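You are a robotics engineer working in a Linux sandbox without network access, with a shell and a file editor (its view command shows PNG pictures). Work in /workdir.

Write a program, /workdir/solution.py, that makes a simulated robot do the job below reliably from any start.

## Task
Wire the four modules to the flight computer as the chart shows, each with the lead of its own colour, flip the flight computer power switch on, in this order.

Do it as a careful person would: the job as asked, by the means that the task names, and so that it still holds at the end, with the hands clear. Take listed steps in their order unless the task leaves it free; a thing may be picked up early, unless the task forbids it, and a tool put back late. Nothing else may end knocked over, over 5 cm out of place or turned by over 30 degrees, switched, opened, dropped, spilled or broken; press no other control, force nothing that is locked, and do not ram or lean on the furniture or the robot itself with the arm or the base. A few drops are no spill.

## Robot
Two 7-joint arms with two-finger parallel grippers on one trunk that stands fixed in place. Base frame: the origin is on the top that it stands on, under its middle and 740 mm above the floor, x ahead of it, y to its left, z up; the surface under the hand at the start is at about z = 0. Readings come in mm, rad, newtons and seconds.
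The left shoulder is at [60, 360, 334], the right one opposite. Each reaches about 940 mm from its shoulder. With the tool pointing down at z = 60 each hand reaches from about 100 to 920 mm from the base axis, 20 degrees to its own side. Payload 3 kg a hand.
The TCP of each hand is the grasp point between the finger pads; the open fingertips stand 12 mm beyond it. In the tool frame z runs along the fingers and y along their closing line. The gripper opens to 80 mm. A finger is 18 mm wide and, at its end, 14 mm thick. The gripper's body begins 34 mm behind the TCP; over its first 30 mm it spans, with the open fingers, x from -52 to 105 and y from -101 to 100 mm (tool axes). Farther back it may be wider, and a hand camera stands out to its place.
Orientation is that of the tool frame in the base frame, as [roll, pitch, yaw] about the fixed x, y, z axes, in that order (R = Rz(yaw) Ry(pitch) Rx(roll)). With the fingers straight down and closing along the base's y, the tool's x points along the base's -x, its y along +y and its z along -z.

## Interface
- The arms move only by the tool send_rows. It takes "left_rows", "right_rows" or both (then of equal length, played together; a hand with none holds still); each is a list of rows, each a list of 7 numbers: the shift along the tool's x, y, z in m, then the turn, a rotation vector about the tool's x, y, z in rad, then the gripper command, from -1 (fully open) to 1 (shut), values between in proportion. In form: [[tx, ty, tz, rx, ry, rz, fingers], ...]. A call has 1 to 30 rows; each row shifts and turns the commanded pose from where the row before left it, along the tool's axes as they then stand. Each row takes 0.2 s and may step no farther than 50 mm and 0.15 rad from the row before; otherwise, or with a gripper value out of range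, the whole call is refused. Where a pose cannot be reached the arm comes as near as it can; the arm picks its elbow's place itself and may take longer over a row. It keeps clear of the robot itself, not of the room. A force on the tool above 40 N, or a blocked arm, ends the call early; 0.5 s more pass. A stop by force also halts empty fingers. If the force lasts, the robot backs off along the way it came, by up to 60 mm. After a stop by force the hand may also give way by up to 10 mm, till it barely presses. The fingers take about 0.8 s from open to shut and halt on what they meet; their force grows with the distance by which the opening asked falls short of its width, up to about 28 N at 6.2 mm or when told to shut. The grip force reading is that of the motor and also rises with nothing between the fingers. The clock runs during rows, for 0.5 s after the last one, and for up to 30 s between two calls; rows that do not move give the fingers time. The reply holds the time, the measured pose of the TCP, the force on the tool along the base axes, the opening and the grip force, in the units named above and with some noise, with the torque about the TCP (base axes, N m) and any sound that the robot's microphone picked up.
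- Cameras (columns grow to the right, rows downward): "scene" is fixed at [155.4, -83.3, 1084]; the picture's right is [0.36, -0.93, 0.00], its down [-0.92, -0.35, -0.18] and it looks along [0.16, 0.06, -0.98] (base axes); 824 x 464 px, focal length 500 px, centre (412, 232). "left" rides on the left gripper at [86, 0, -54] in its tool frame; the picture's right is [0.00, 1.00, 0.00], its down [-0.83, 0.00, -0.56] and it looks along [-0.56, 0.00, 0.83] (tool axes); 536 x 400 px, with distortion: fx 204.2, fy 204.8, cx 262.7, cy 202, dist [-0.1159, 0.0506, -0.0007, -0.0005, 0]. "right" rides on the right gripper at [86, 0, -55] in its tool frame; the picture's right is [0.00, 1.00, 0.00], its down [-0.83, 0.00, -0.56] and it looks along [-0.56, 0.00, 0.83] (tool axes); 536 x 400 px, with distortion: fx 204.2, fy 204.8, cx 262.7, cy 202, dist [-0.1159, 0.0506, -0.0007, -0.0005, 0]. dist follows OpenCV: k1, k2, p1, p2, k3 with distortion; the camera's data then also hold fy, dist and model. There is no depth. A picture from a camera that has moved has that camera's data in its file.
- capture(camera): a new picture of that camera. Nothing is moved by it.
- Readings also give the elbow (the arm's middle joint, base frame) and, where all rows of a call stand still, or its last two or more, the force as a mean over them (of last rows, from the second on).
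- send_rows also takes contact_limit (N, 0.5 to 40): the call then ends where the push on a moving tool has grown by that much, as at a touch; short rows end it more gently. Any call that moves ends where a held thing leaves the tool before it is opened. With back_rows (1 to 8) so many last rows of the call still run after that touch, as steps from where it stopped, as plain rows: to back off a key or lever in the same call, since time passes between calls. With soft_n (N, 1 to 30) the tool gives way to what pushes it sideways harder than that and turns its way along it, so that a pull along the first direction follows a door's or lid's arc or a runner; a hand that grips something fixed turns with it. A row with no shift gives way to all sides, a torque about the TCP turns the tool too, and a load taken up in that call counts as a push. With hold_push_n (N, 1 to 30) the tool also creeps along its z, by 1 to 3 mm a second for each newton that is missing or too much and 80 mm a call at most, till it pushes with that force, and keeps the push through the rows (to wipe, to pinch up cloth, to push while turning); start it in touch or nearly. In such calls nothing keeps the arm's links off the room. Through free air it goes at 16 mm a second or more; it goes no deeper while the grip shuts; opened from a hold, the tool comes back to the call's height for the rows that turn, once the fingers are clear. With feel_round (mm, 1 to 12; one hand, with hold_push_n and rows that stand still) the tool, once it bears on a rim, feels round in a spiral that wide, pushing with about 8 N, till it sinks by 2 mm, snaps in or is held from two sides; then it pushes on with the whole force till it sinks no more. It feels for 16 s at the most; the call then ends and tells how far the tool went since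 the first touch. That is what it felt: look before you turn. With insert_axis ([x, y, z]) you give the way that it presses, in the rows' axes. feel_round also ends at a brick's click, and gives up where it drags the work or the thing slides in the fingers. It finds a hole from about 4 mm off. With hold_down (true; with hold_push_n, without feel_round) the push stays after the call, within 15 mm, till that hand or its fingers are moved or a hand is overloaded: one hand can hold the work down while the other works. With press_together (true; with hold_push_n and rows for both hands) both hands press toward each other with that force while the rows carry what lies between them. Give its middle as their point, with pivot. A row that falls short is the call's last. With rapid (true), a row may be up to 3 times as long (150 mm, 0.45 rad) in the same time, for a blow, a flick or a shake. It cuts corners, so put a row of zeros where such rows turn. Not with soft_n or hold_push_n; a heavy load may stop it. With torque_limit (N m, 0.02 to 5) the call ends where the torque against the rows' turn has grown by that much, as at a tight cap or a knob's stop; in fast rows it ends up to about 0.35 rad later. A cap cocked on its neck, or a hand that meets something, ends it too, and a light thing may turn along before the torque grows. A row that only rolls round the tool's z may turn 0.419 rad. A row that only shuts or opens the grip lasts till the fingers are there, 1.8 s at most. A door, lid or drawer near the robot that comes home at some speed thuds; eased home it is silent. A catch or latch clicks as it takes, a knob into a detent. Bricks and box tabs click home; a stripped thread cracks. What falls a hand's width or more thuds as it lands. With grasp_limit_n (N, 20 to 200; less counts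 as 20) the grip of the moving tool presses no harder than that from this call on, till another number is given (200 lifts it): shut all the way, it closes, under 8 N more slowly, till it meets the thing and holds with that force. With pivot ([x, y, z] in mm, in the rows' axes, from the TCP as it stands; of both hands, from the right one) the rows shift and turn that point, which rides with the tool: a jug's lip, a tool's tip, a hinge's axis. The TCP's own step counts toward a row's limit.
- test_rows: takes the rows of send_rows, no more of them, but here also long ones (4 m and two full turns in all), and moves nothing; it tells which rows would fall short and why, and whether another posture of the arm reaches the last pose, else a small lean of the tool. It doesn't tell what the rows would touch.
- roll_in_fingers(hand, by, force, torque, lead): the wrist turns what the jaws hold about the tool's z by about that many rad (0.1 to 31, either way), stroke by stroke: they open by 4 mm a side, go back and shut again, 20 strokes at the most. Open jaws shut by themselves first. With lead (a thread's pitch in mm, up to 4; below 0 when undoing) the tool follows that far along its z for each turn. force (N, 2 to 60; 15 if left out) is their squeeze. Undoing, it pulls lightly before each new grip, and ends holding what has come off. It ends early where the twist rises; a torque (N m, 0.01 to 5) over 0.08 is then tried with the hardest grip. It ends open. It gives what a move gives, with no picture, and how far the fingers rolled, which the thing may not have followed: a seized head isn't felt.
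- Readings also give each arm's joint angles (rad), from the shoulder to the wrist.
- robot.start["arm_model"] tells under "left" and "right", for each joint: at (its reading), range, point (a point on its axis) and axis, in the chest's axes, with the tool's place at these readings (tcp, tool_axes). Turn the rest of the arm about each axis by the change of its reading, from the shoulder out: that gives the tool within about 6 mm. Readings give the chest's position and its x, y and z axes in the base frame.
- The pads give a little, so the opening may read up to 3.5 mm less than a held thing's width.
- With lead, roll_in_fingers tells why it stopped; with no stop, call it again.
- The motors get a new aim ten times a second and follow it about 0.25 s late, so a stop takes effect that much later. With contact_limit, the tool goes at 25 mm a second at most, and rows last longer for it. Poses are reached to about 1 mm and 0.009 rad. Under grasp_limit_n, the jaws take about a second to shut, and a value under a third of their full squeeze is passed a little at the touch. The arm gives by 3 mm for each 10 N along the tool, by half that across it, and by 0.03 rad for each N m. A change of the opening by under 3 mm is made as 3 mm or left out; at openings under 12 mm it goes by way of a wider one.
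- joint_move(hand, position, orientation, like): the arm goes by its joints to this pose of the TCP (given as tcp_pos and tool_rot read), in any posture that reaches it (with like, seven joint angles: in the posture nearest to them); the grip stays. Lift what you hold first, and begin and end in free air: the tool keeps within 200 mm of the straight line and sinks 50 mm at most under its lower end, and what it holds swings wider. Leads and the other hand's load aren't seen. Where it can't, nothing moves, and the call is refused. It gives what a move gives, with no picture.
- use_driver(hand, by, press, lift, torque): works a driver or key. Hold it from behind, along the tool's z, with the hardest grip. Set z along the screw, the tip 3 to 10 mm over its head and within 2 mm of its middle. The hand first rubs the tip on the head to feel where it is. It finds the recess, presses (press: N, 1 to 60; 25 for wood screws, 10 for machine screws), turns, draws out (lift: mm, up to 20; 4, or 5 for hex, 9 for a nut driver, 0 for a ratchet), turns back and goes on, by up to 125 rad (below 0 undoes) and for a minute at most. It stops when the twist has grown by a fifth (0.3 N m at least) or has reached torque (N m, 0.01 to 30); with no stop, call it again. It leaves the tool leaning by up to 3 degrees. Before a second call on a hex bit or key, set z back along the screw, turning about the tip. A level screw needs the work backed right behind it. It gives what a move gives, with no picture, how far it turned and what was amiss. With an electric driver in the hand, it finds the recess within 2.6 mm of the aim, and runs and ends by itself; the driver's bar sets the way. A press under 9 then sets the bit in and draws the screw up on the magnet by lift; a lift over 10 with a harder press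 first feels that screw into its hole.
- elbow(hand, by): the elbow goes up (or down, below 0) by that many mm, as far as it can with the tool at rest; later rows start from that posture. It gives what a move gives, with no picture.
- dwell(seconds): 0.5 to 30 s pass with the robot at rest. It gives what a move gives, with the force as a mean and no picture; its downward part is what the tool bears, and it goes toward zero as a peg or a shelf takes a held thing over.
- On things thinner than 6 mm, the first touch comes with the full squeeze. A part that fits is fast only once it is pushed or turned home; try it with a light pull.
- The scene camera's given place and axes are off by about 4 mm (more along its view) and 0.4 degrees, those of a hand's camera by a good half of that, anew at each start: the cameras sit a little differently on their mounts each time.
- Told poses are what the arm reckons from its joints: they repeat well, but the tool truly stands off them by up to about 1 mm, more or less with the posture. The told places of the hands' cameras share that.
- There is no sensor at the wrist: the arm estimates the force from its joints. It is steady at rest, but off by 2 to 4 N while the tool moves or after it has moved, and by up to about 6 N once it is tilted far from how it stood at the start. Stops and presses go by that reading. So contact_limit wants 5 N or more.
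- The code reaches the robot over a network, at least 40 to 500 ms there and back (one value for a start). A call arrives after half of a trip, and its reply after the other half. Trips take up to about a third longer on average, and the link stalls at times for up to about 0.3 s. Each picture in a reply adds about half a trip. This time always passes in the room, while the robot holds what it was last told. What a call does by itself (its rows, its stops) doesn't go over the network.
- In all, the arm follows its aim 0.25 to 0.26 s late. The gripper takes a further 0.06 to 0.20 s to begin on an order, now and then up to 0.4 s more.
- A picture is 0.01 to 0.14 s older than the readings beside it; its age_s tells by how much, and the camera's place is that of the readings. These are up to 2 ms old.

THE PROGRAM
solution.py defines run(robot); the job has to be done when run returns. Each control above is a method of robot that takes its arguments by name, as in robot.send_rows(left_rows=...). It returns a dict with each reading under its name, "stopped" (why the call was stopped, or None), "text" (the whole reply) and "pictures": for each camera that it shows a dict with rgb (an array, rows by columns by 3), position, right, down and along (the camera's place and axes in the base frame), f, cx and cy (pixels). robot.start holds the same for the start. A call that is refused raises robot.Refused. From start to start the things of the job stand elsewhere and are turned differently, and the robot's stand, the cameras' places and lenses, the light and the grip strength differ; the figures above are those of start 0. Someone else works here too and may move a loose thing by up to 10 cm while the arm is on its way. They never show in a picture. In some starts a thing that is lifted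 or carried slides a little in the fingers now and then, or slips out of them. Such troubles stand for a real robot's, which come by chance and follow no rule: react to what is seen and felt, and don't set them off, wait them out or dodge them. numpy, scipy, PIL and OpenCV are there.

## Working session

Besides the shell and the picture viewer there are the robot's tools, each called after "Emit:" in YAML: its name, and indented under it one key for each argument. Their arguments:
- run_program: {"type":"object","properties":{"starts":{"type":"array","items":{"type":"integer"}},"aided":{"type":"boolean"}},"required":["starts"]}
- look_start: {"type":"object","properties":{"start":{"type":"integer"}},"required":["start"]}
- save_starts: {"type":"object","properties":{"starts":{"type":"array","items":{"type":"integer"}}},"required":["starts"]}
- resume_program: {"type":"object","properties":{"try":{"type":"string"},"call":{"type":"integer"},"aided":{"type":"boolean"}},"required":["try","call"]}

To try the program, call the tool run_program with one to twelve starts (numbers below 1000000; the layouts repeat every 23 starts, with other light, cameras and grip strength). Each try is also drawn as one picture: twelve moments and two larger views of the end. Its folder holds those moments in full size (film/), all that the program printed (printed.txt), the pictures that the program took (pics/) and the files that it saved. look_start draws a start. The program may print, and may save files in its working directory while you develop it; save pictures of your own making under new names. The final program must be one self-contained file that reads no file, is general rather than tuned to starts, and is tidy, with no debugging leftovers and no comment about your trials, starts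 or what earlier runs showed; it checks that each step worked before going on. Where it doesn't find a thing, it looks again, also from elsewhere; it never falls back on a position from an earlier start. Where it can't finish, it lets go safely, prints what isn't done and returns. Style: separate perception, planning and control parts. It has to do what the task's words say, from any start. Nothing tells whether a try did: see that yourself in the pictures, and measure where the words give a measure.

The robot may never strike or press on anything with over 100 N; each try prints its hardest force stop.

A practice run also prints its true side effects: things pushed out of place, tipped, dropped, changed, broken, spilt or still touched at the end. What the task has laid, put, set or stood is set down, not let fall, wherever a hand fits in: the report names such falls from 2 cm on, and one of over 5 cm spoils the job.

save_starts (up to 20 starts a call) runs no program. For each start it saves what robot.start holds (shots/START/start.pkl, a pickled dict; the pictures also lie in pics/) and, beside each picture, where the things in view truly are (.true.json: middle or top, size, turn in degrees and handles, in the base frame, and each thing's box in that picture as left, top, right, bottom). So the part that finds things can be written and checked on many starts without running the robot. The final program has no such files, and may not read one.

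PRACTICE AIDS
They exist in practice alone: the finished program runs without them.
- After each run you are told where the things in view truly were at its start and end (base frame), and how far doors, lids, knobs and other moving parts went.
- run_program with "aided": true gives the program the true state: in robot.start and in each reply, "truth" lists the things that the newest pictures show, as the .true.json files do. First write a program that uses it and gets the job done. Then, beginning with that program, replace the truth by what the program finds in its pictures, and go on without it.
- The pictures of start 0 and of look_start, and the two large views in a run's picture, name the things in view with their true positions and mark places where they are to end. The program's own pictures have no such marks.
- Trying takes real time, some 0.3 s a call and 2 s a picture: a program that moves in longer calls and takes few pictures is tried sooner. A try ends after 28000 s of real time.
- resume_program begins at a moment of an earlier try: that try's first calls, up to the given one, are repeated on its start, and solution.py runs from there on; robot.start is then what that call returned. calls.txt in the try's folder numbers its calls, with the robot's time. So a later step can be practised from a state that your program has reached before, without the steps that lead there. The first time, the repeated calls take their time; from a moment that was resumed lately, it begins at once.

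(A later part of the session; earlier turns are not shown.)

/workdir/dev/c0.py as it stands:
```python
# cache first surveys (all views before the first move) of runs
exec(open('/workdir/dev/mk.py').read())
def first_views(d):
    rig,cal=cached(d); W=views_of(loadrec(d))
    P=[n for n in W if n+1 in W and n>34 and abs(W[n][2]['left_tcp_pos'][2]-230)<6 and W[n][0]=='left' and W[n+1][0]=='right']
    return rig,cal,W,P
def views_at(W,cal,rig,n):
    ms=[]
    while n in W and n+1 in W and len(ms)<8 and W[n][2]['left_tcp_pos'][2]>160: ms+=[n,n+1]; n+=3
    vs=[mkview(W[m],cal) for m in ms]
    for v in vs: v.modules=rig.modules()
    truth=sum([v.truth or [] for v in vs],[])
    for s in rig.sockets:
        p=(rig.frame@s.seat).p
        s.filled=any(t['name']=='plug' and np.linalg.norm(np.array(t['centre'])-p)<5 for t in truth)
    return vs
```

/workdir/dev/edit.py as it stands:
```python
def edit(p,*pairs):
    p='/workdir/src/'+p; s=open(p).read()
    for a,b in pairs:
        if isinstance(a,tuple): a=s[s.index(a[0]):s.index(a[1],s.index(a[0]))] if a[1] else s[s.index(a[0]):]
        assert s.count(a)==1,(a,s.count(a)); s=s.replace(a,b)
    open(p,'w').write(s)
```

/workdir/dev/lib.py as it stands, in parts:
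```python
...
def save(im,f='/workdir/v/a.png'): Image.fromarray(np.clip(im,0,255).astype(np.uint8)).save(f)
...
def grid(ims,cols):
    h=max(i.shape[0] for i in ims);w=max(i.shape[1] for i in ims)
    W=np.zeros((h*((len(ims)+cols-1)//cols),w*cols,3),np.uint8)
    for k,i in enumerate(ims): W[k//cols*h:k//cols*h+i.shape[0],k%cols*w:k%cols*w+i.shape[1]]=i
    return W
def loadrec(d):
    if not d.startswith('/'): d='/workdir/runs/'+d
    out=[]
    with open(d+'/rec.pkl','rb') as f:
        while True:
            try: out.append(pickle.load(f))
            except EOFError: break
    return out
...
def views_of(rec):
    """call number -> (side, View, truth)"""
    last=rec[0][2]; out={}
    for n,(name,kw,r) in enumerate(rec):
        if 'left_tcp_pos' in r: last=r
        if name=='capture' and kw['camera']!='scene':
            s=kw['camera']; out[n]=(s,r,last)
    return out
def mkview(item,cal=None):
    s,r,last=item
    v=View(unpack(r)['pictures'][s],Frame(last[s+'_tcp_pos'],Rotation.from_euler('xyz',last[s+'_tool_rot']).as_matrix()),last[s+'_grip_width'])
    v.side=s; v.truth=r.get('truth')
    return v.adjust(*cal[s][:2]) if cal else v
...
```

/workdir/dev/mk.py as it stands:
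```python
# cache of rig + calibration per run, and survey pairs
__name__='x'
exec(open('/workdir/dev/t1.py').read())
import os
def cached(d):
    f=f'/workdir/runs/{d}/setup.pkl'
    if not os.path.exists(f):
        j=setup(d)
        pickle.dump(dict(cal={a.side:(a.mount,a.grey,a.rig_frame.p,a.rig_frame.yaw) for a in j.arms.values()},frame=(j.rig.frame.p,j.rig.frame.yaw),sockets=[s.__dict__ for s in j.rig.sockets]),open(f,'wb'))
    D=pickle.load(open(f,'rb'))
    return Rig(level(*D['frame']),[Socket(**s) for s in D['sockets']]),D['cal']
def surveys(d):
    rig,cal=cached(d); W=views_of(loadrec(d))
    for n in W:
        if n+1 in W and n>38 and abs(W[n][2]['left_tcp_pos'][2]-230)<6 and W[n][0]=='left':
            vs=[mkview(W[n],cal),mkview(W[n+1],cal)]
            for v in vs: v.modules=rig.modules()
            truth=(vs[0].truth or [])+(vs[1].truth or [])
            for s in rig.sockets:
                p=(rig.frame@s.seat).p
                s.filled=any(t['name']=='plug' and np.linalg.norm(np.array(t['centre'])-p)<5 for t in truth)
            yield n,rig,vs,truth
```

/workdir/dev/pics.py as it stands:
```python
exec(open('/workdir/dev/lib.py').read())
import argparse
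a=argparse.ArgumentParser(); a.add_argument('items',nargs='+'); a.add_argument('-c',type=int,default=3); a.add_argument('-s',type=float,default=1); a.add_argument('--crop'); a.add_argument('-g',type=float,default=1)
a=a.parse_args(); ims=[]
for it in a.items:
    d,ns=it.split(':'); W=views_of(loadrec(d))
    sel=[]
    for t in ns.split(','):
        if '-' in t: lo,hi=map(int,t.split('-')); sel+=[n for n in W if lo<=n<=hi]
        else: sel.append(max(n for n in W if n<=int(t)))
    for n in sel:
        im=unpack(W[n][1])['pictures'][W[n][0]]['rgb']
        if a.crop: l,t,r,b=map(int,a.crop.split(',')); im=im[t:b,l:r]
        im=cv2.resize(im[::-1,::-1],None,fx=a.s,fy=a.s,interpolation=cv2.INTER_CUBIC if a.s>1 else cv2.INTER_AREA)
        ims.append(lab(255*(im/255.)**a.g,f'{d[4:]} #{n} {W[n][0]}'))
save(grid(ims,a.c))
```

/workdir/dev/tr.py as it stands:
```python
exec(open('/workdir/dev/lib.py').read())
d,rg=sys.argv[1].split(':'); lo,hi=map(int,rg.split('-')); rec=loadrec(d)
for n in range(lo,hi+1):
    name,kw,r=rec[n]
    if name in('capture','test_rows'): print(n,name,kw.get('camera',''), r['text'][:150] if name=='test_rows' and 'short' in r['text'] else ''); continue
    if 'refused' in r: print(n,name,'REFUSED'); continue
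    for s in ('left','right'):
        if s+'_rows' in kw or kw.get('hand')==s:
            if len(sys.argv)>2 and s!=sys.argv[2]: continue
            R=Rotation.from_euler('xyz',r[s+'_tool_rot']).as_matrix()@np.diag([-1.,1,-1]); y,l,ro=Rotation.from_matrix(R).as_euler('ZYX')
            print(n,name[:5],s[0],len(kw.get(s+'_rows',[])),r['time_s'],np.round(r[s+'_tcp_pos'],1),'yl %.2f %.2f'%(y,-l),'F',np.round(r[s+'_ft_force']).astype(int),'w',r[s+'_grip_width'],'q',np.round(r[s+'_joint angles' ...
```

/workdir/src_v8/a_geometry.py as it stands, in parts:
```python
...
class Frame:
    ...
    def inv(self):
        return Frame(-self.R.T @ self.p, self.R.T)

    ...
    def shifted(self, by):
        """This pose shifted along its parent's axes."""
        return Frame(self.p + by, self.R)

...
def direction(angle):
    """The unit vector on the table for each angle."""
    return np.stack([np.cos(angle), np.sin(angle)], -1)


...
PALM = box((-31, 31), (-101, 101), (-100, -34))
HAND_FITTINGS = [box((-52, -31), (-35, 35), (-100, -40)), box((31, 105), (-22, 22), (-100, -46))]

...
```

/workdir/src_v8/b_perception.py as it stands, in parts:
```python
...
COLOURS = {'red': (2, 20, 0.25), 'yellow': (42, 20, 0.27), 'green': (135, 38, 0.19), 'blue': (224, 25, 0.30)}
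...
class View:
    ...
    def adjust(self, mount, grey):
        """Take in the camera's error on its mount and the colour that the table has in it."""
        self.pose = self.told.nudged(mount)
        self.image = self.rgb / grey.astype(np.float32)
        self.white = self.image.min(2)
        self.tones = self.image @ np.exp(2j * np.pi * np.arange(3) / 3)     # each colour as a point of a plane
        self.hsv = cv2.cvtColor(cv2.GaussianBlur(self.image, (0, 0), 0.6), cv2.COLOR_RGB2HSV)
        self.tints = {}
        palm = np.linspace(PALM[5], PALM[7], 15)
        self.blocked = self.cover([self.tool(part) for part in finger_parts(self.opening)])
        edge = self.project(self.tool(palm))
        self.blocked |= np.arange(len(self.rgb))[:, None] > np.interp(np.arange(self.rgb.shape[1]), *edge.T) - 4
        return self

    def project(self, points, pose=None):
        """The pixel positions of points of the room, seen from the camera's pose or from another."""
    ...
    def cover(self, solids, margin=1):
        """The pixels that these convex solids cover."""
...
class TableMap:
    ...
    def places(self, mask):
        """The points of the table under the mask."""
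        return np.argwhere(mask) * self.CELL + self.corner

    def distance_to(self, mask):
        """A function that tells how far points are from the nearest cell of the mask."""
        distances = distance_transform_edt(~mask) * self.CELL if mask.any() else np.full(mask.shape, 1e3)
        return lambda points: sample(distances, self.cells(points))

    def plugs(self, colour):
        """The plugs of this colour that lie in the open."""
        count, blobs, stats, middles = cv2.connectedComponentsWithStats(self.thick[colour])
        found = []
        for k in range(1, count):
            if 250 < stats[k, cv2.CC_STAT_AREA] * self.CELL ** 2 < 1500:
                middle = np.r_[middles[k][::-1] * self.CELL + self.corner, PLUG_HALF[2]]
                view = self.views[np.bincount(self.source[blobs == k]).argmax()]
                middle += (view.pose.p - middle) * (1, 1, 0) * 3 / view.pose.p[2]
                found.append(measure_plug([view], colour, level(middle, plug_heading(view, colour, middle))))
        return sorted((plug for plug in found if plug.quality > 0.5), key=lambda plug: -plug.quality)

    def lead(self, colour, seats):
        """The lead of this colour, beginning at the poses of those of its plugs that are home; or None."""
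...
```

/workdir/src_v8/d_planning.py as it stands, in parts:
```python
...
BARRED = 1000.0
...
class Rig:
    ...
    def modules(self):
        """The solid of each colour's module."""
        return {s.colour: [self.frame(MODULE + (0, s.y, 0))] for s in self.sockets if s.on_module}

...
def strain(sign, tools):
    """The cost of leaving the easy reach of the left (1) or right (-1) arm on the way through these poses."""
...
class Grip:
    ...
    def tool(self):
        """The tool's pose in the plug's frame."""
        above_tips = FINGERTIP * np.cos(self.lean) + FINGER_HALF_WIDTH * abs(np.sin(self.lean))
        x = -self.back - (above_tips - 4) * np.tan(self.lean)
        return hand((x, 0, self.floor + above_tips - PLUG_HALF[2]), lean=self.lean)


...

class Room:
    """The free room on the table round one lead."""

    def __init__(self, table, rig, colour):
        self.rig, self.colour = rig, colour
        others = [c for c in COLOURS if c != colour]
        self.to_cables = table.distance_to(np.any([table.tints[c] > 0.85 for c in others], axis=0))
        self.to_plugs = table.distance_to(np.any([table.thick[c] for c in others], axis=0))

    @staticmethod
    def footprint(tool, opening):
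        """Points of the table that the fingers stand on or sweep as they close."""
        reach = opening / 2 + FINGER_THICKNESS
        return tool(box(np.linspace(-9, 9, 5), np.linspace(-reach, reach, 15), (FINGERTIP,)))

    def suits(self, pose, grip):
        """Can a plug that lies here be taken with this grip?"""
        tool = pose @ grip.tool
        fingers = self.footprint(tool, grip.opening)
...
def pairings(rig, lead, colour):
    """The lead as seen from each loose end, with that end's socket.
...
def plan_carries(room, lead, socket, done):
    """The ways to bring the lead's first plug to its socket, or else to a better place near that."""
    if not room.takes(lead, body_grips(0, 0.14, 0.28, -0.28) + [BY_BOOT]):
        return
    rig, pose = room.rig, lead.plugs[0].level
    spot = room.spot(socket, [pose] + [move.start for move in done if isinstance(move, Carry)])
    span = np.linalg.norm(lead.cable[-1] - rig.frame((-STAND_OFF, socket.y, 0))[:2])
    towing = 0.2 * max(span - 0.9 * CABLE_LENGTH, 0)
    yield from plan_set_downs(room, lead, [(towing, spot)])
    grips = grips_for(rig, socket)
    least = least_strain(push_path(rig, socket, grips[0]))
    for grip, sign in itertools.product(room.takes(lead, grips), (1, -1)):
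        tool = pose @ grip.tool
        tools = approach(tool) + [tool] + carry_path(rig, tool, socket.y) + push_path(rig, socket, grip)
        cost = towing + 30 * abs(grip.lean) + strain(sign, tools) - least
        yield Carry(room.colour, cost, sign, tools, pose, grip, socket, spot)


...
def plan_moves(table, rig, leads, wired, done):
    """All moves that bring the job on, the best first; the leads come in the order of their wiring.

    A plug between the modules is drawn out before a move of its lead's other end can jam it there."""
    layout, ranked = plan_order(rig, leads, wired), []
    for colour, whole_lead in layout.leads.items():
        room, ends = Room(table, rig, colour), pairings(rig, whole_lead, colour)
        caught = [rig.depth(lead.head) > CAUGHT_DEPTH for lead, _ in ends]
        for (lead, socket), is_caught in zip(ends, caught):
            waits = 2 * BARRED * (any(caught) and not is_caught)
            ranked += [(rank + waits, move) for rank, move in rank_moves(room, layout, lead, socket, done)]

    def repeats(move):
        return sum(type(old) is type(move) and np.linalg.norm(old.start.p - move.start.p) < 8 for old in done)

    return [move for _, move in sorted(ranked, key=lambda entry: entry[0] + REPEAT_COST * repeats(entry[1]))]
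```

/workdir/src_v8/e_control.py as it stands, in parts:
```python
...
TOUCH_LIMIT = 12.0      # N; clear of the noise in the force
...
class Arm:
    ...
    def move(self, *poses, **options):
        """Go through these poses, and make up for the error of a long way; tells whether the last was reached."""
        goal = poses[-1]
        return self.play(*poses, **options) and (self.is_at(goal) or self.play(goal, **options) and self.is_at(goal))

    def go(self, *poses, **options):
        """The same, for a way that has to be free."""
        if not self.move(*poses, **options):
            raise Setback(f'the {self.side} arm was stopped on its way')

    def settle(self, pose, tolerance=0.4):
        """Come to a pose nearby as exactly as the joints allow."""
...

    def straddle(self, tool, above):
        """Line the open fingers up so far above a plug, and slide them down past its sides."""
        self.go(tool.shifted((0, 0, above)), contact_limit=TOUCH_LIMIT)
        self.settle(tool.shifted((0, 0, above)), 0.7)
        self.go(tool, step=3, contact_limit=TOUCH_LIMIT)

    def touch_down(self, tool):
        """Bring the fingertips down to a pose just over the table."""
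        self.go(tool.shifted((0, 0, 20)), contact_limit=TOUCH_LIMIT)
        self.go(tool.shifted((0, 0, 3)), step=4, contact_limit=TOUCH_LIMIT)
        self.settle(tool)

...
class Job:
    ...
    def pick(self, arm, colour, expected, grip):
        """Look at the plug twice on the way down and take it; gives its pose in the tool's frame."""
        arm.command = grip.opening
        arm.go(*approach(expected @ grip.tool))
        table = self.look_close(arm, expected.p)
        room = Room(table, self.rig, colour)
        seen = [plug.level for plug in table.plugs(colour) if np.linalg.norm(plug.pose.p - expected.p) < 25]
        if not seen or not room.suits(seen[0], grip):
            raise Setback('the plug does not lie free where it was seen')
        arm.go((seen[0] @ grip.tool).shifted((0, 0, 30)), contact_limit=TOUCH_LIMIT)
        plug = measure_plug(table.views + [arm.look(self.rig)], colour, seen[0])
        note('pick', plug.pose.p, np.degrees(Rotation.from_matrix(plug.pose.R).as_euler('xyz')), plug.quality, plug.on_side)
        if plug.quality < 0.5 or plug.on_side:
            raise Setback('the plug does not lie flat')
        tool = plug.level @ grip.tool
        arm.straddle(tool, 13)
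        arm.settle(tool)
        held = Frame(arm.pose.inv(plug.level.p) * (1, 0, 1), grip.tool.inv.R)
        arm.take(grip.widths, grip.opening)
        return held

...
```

View /workdir/v/a.png

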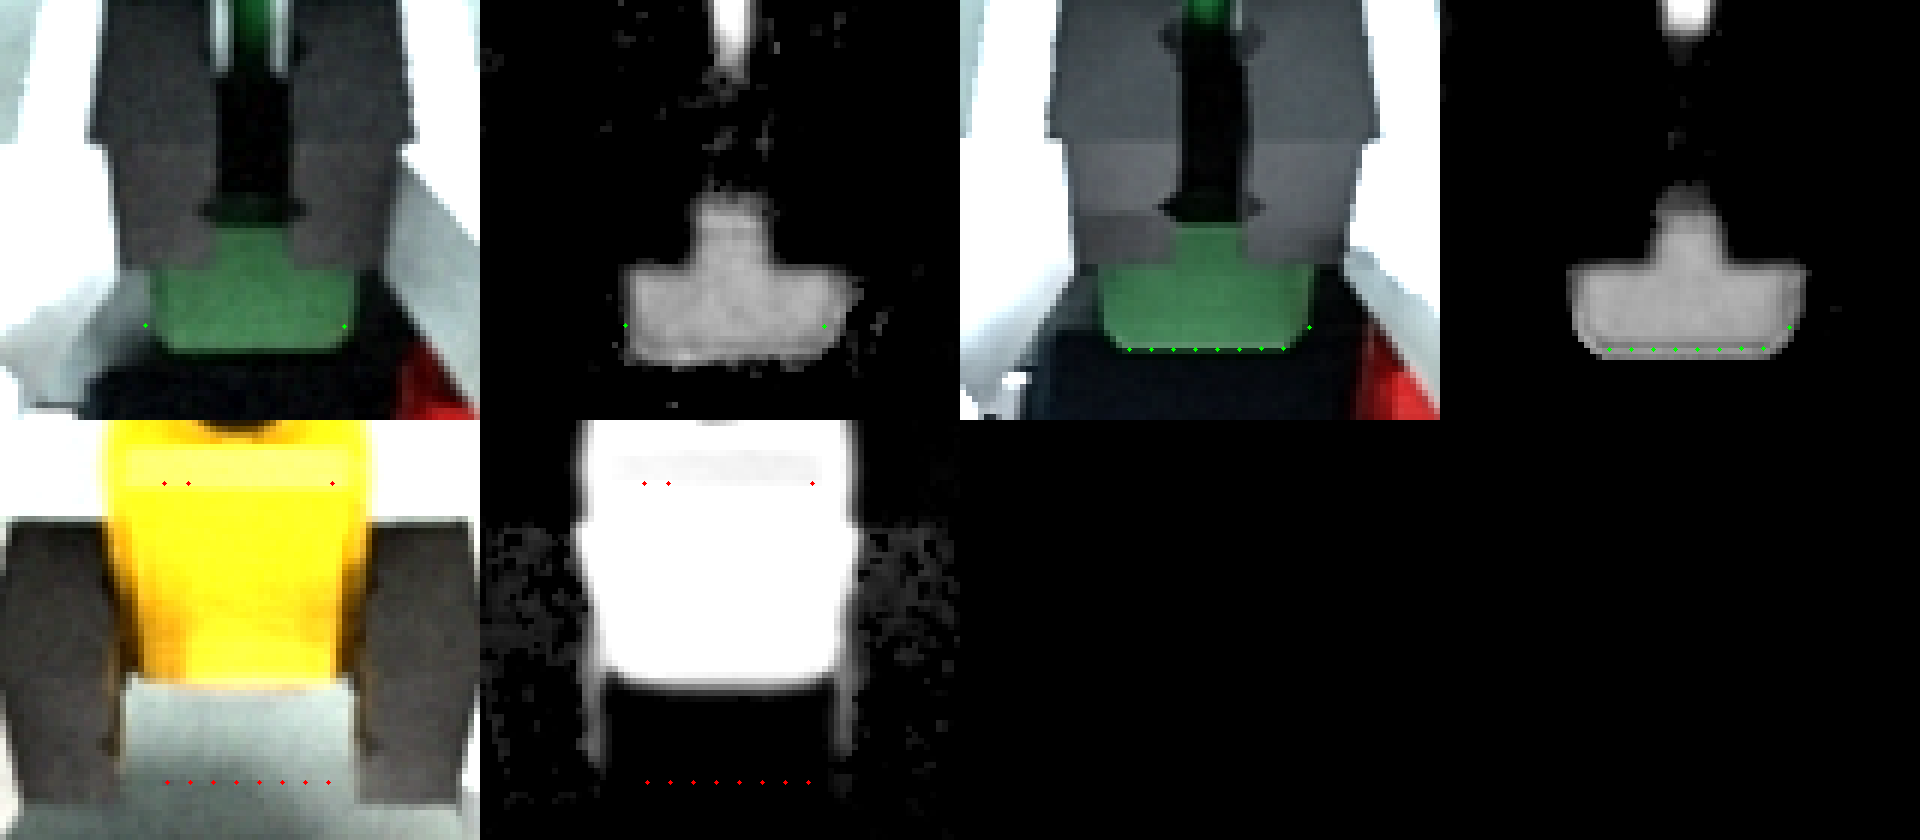

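```bash
cd /workdir; grep calibrated runs/027_start125/log.txt; cat > /tmp/h2.py <<'E'
exec(open('/workdir/dev/c0.py').read())
ims=[]
for it in sys.argv[1:]:
    d,n=it.split(':'); rig,cal=cached(d); W=views_of(loadrec(d)); v=mkview(W[int(n)],cal); v.modules=rig.modules()
    im=v.rgb.copy(); m=v.blocked.astype(np.uint8); e=cv2.dilate(m,np.ones((3,3)))>m; im[e]=(255,0,255)
    m=v.cover(v.modules['green']).astype(np.uint8); e=cv2.dilate(m,np.ones((3,3)))>m; im[e]=(255,255,0)
    ims.append(cv2.resize(im[220:400,120:420].astype(np.uint8),None,fx=2.5,fy=2.5))
save(grid(ims,2))
E
python3 /tmp/h2.py 027_start125:498 027_start125:649
```

```text
#18 calibrated left [-3.03 -0.43  1.03] [-0.28  0.19  0.13] [453.22   0.32  -0.68] -0.17
#35 calibrated right [ 0.22  3.41 -5.41] [ 0.7  -0.44 -0.14] [455.53  -0.41   0.69] 0.29
```

View /workdir/v/a.png

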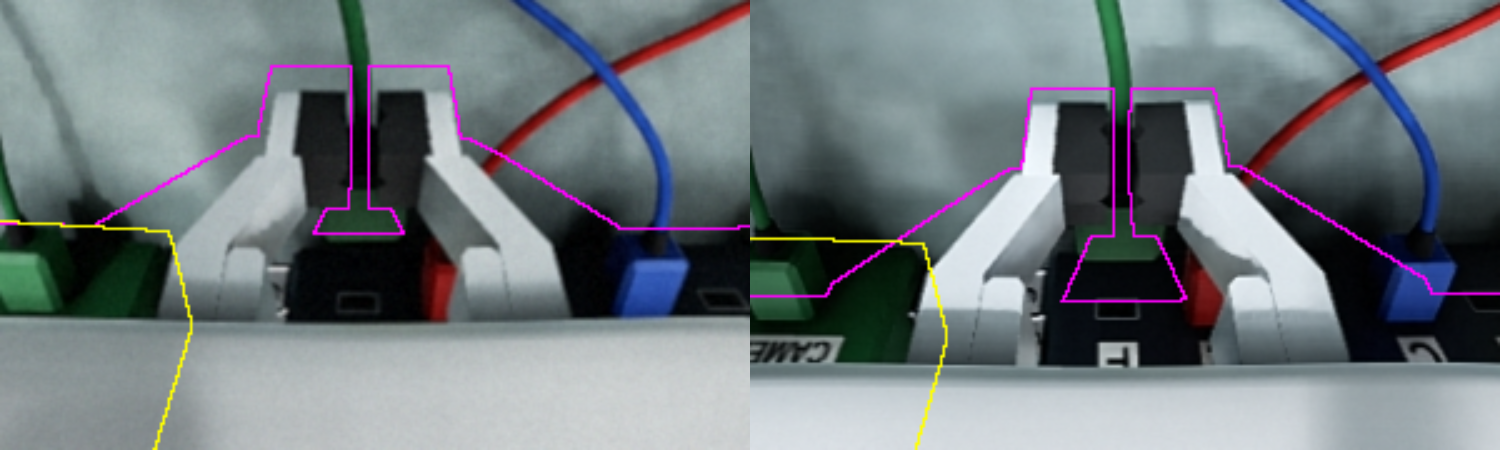

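```bash
cd /workdir; cat > /tmp/h3.py <<'E'
exec(open('/workdir/dev/c0.py').read())
D=[]
for d in sorted(glob.glob('/workdir/runs/02[67]_*')):
    d=d.split('/')[-1]; rig,cal=cached(d); W=views_of(loadrec(d))
    for side in ('left','right'):
        ns=[n for n in W if W[n][0]==side][::3][:18]
        vs=[mkview(W[n],cal) for n in ns]
        g=np.median([np.abs(cv2.Sobel(cv2.GaussianBlur(v.rgb.mean(2),(9,3),0),cv2.CV_32F,0,1)) for v in vs],axis=0)
        v=vs[0]; cols=np.arange(30,510,20); e=v.project(v.tool(np.linspace(PALM[5],PALM[7],31))); pred=np.interp(cols,*e.T)
        rows=np.array([int(p)+g[int(p):398,c].argmax() if p<395 else -1 for c,p in zip(cols,pred)])
        D.append((v.tool.inv@v.pose,v.focal,v.centre,v.distortion,cols,rows,pred))
pickle.dump([(f.p,f.R,*r) for f,*r in D],open('/tmp/palm.pkl','wb'))
print(np.percentile([r[5]-r[6] for r in D],[0,10,50,90],axis=0).round())
for x,z in ((31,-34),(29,-35),(28,-36),(27,-36),(26,-36),(28,-38),(26,-38),(24,-35)):
    R=[]
    for f,fo,ce,di,cols,rows,pred in D:
        v.focal,v.centre,v.distortion=fo,ce,di
        R.append(rows-np.interp(cols,*v.project(np.linspace((x,-101,z),(x,101,z),31),f).T))
    R=np.array(R)[:,4:-4]; print(x,z,np.percentile(R,[0,2,10,50,90]).round(1))
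E
python3 /tmp/h3.py
```

```text
[[21. 20. 18. 19. 19. -1. 18. 18. 17. 18. 17. 17. 18. 17. 18. 18. 18. 18.  1.  2. 19. 20. 20. 21.]
 [23. 22. 21. 21. 20. 18. 20. 20. 20. 20. 20. 19. 19. 20. 20. 20. 20. 20. 19. 20. 21. 22. 22. 23.]
 [28. 27. 26. 25. 25. 24. 24. 24. 24. 24. 23. 23. 23. 23. 23. 24. 23. 24. 24. 24. 25. 25. 26. 28.]
 [31. 31. 29. 29. 28. 27. 28. 28. 27. 28. 27. 28. 27. 27. 27. 27. 27. 27. 27. 28. 28. 29. 30. 31.]]
31 -34 [-0.6 17.7 19.6 23.7 27.6]
29 -35 [-9.3  9.5 11.8 15.8 20. ]
28 -36 [-16.4   2.5   5.4   9.6  14.1]
27 -36 [-17.9   1.1   4.    8.1  12.7]
26 -36 [-19.4  -0.3   2.6   6.6  11.1]
28 -38 [-28.3  -9.5  -5.4  -0.2   5.4]
26 -38 [-31.2 -12.1  -8.   -3.1   2.5]
24 -35 [-16.8   2.6   4.9   8.5  12.3]
```

```bash
cd /workdir; for x in 027_start135:170 027_start135:283 027_start135:323 027_start135:370 027_start125:456 027_start137:494 026_start61:358; do d=${x%:*}; n=${x#*:}; python3 dev/tr.py $d:$((n-1))-$n | cut -c1-100; grep -E "^#($((n-3))|$((n-2))|$((n-1))|$((n-4))) pick" runs/$d/log.txt; done; python3 dev/pics.py 027_start135:169,282,322,369 027_start125:455 027_start137:493 026_start61:357 -c 4 -s 1.6 --crop 150,150,390,370
```

```text
169 send_ r 1 274.6 [ 343.2 -326.9   31.8] yl -0.22 -0.28 F [0 0 1] w 31.2 q [ 0.7  0.2 -0.5  2.8  0
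170 send_ r 5 276.1 [ 344.1 -326.6   27.8] yl -0.22 -0.28 F [0 1 4] w 31.2 q [ 0.7  0.2 -0.4  2.8  0
#168 pick [ 348.2  -327.93    7.5 ] [  0.09   1.42 -12.66] 1.0 False
282 send_ r 1 442.6 [ 354.7 -294.    32.2] yl -0.17 -0.28 F [-2  0  2] w 31.4 q [ 0.8  0.2 -0.5  2.8
283 send_ r 5 444.1 [ 355.  -293.4   27.8] yl -0.17 -0.28 F [-1  0  1] w 31.2 q [ 0.7  0.3 -0.4  2.8
#281 pick [ 360.51 -294.35    7.26] [ 0.35  1.69 -9.27] 0.99 False
322 send_ r 1 505.8 [ 341.3 -318.7   31.5] yl -0.78 -0.28 F [-3  1  2] w 30.6 q [ 0.7  0.2 -0.4  2.8
323 send_ r 5 507.2 [ 341.6 -318.6   27.9] yl -0.78 -0.28 F [0 0 0] w 30.6 q [ 0.6  0.2 -0.4  2.8  1
#321 pick [ 344.8  -322.35    7.62] [ -0.1    1.42 -44.35] 1.0 False
369 send_ l 1 581.4 [ 364.3 -291.6   31.9] yl -0.74 0.28 F [-1  0  0] w 31.0 q [ 1.   0.9  0.2  1.6 
370 send_ l 5 583.1 [ 364.  -292.4   28.4] yl -0.74 0.28 F [ 0 -1  1] w 31.1 q [ 1.   0.9  0.2  1.6 
#368 pick [ 372.14 -299.13    6.75] [ -0.62   1.77 -42.48] 0.99 False
455 send_ r 1 756.1 [350.3 -79.5  27.6] yl 0.00 0.00 F [0 3 4] w 17.2 q [ 0.9  0.3 -0.1  2.7  0.2  0
456 send_ r 5 757.4 [350.2 -79.4  26. ] yl 0.00 0.00 F [-3  1  2] w 17.2 q [ 0.9  0.3 -0.1  2.7  0.2
#454 pick [374.61 -79.51   6.66] [0.04 2.44 0.1 ] 0.99 False
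493 send_ l 1 849.1 [350.6  -7.1  27.6] yl -0.00 0.00 F [0 0 1] w 17.1 q [ 0.7  0.4  0.2  2.5 -0.3  
494 send_ l 5 850.5 [350.8  -7.3  26.3] yl -0.00 0.00 F [0 0 3] w 17.1 q [ 0.7  0.4  0.2  2.5 -0.3  
#492 pick [374.22  -7.36   6.39] [-0.09  1.74 -0.55] 0.94 False
357 send_ r 1 631.8 [262.8 138.3  28.3] yl 1.52 -0.00 F [-1  0  1] w 17.6 q [-1.2 -0.7  2.5  2.2  0.
358 send_ r 5 632.9 [262.7 138.3  26.8] yl 1.53 -0.00 F [-1  0  0] w 17.6 q [-1.2 -0.7  2.5  2.2  0.
#356 pick [264.06 162.49   6.45] [ 0.31  2.19 87.66] 0.99 False
```

View /workdir/v/a.png

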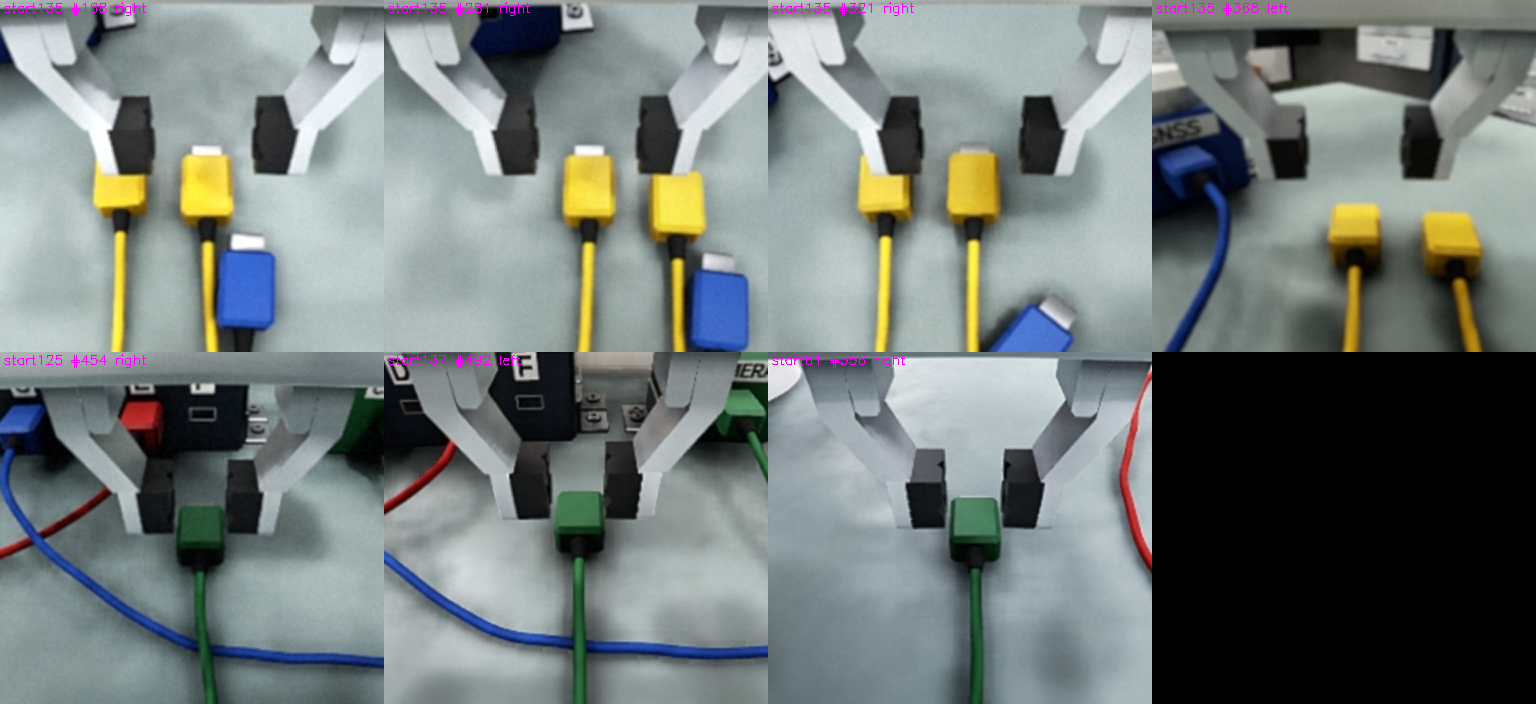

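```bash
cd /workdir; cat > /tmp/e.py <<'E'
exec(open('/workdir/dev/edit.py').read())
edit('a_geometry.py',("HAND_FITTINGS =","PALM_EDGE = np.linspace((28, -101, -36), (28, 101, -36), 15)    # the rounded edge that the camera looks past\nHAND_FITTINGS ="))
edit('b_perception.py',
("        palm = np.linspace(PALM[5], PALM[7], 15)\n",""),
("self.project(self.tool(palm))","self.project(self.tool(PALM_EDGE))"),
("""    def plugs(self, colour):
""","""    def other_plugs(self, colour, place):
        \"\"\"The mask of all plugs but the one of this colour that lies here.\"\"\"
        blobs = label(self.thick[colour])[0]
        here = blobs[blobs > 0][np.linalg.norm(self.places(blobs > 0) - place[:2], axis=1) < 15]
        return np.any([self.thick[c] for c in COLOURS if c != colour], axis=0) | ~np.isin(blobs, np.r_[0, here])

    def plugs(self, colour):
"""))
edit('d_planning.py',
(("class Room:","    @staticmethod\n    def footprint"),'''class Room:
    """The free room on the table, for the plug of this colour that lies at this place."""

    def __init__(self, table, rig, colour, place):
        self.rig, self.colour = rig, colour
        self.to_cables = table.distance_to(np.any([table.tints[c] > 0.85 for c in COLOURS if c != colour], axis=0))
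        self.to_plugs = table.distance_to(table.other_plugs(colour, place))

'''),
("""        room, ends = Room(table, rig, colour), pairings(rig, whole_lead, colour)
""","""        ends = pairings(rig, whole_lead, colour)
"""),
("""            waits = 2 * BARRED * (any(caught) and not is_caught)
""","""            room, waits = Room(table, rig, colour, lead.head), 2 * BARRED * (any(caught) and not is_caught)
"""),
("""    \"\"\"The ways to bring the lead's first plug to its socket, or else to a better place near that.\"\"\"
""","""    \"\"\"The ways to bring the lead's first plug to its socket, or else to a better place near that.

    Where one arm did not get it in, the other is preferred.\"\"\"
"""),
("""    spot = room.spot(socket, [pose] + [move.start for move in done if isinstance(move, Carry)])
""","""    carries = [move for move in done if isinstance(move, Carry)]
    spot = room.spot(socket, [pose] + [move.start for move in carries])
    last_arm = [move.sign for move in carries if move.socket is socket][-1:]
"""),
("""        cost = towing + 30 * abs(grip.lean) + strain(sign, tools) - least
""","""        cost = towing + 30 * abs(grip.lean) + strain(sign, tools) - least + 50 * (sign in last_arm)
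"""))
edit('e_control.py',
(("    def straddle(","    def touch_down("),'''    def straddle(self, tool, above):
        """Line the open fingers up so far above a plug, lower them just behind their place and slide them up to it."""
        behind = tool.shifted(np.r_[-2 * direction(tool.yaw), 0])
        self.go(behind.shifted((0, 0, above)), contact_limit=TOUCH_LIMIT)
        self.settle(behind.shifted((0, 0, above)), 0.7)
        self.go(behind, tool, step=3, contact_limit=TOUCH_LIMIT)

'''),
("""        room = Room(table, self.rig, colour)
""",""),
("""not room.suits(seen[0], grip)""","""not Room(table, self.rig, colour, seen[0].p).suits(seen[0], grip)"""))
E
python3 /tmp/e.py; ./build.sh; python3 /tmp/h.py 027_start125:498 027_start125:572 | cut -c1-200; python3 dev/t2.py 027_start135:141,164,277,317,333,364 2>&1 | cut -c1-250
```

```text
027_start125:498 10 10 inner [1.6 1.5 1.6 1.6 1.7 1.7 1.6 1.7 1.4 1.2] outer [1.  0.6 0.3 0.4 0.9 0.9 1.4 1.3 1.  0. ] 0.9230769230769231
027_start125:572 11 11 inner [1.9 1.8 1.7 1.7 1.8 1.8 1.8 1.8 1.6 1.3 1.5] outer [1.3 0.9 1.3 1.2 0.9 1.1 0.9 1.6 1.2 0.  0. ] 0.9285714285714286
027_start135 133 2.4s 72 {'r': 32, 'b': 88, 'y': 1511, 'g': 463} y -847R [365, -287]/-30 [390.0, -475.0] 8/-0.28 | y -837R [365, -287]/-30 [390.0, -475.0] 8/0 | y -520R [365, -287]/-30 [390.0, -475.0] 8/0.28 | y 203R [384, -154]/-11 Drag [325.0, -164
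027_start135 158 2.3s 67 {'r': 31, 'b': 191, 'y': 1391, 'g': 463} y 405L [220, -213]/-26 Drag [296.0, -188.0] | y 409L [232, -222]/-45 Drag [327.0, -191.0] | y 417L [242, -234]/-55 Drag [336.0, -201.0] | g 72L [342, 318]/-32 [365.0, 375.0] 8/-0.28
027_start135 271 2.4s 74 {'b': 189, 'y': 1394, 'g': 29} y 670R [325, -289]/-13 Drag [380.0, -439.0] | y 705R [310, -286]/-14 Drag [358.0, -417.0] | y 832R [296, -282]/-16 Drag [340.0, -414.0] | y 1022R [281, -277]/-17 Drag [324.0, -411.0]
027_start135 311 1.4s 44 {'b': 839, 'g': 30, 'y': 1631} y 235L [318, -296]/-24 Drag [296.0, -329.0] | y 492L [224, -171]/64 Drag [283.0, -161.0] | y 662R [318, -296]/-24 Drag [308.0, -335.0] | y 505L [226, -200]/-76 Drag [284.0, -186.0]
027_start135 327 1.4s 44 {'b': 836, 'y': 1612, 'g': 29} y 236L [318, -296]/-25 Drag [295.0, -329.0] | y 468R [282, -142]/-6 Drag [341.0, -153.0] | y 386L [282, -142]/-6 Drag [243.0, -188.0] | y 491L [224, -171]/58 Drag [283.0, -162.0]
027_start135 356 1.7s 48 {'y': 97, 'g': 30} y 256L [316, -295]/-46 Drag [280.0, -278.0] | y 310L [229, -155]/56 Drag [171.0, -139.0] | y 256L [306, -284]/-45 Drag [290.0, -342.0] | y 302L [223, -169]/77 Drag [189.0, -148.0]
```

View /workdir/v/a.png

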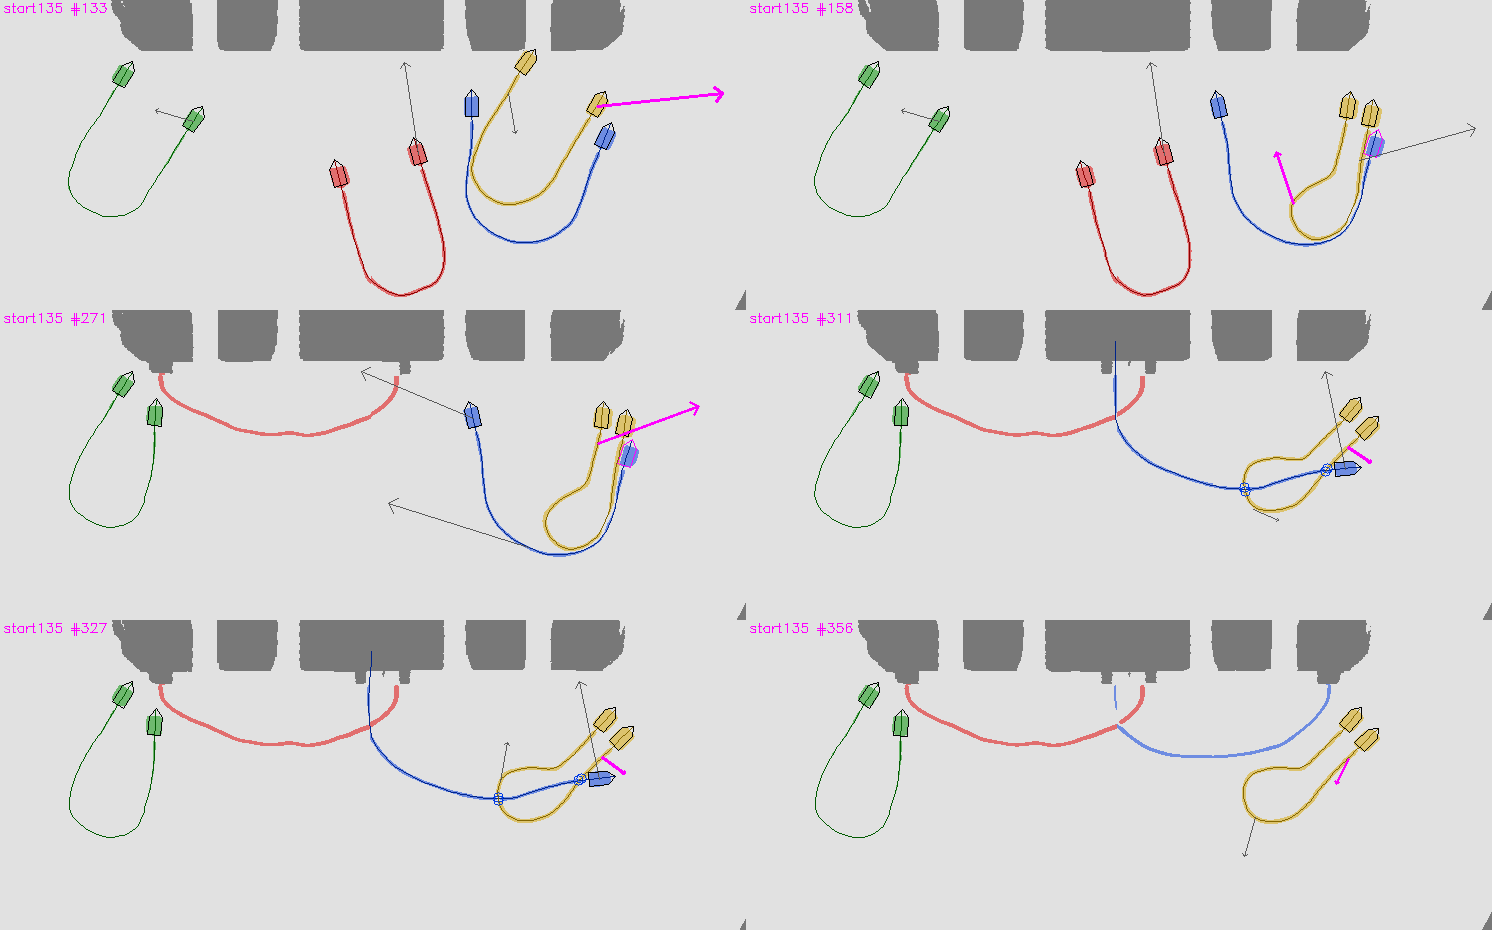

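```bash
cd /workdir && ls && wc -l src/*.py && awk 'length>120{print FILENAME": "FNR}' src/*.py; cat build.sh; nproc
```

```text
build.sh
dev
pics
runs
shots
solution.py
src
src_v1
src_v2
src_v3
src_v4
src_v5
src_v6
src_v7
src_v8
start0
v
  142 src/a_geometry.py
  539 src/b_perception.py
  649 src/d_planning.py
  548 src/e_control.py
   38 src/x_debug.py
 1916 total
src/e_control.py: 288
src/e_control.py: 373
src/e_control.py: 393
src/e_control.py: 482
src/x_debug.py: 18
src/x_debug.py: 27
#!/bin/sh
# build.sh: with logging;  build.sh final: without
cd /workdir
if [ "$1" = final ]; then cat src/[a-w]_*.py | grep -vE '(^ *|: )note\(' > solution.py; else cat src/[a-x]_*.py > solution.py; fi
python3 -c "import solution"
2
```

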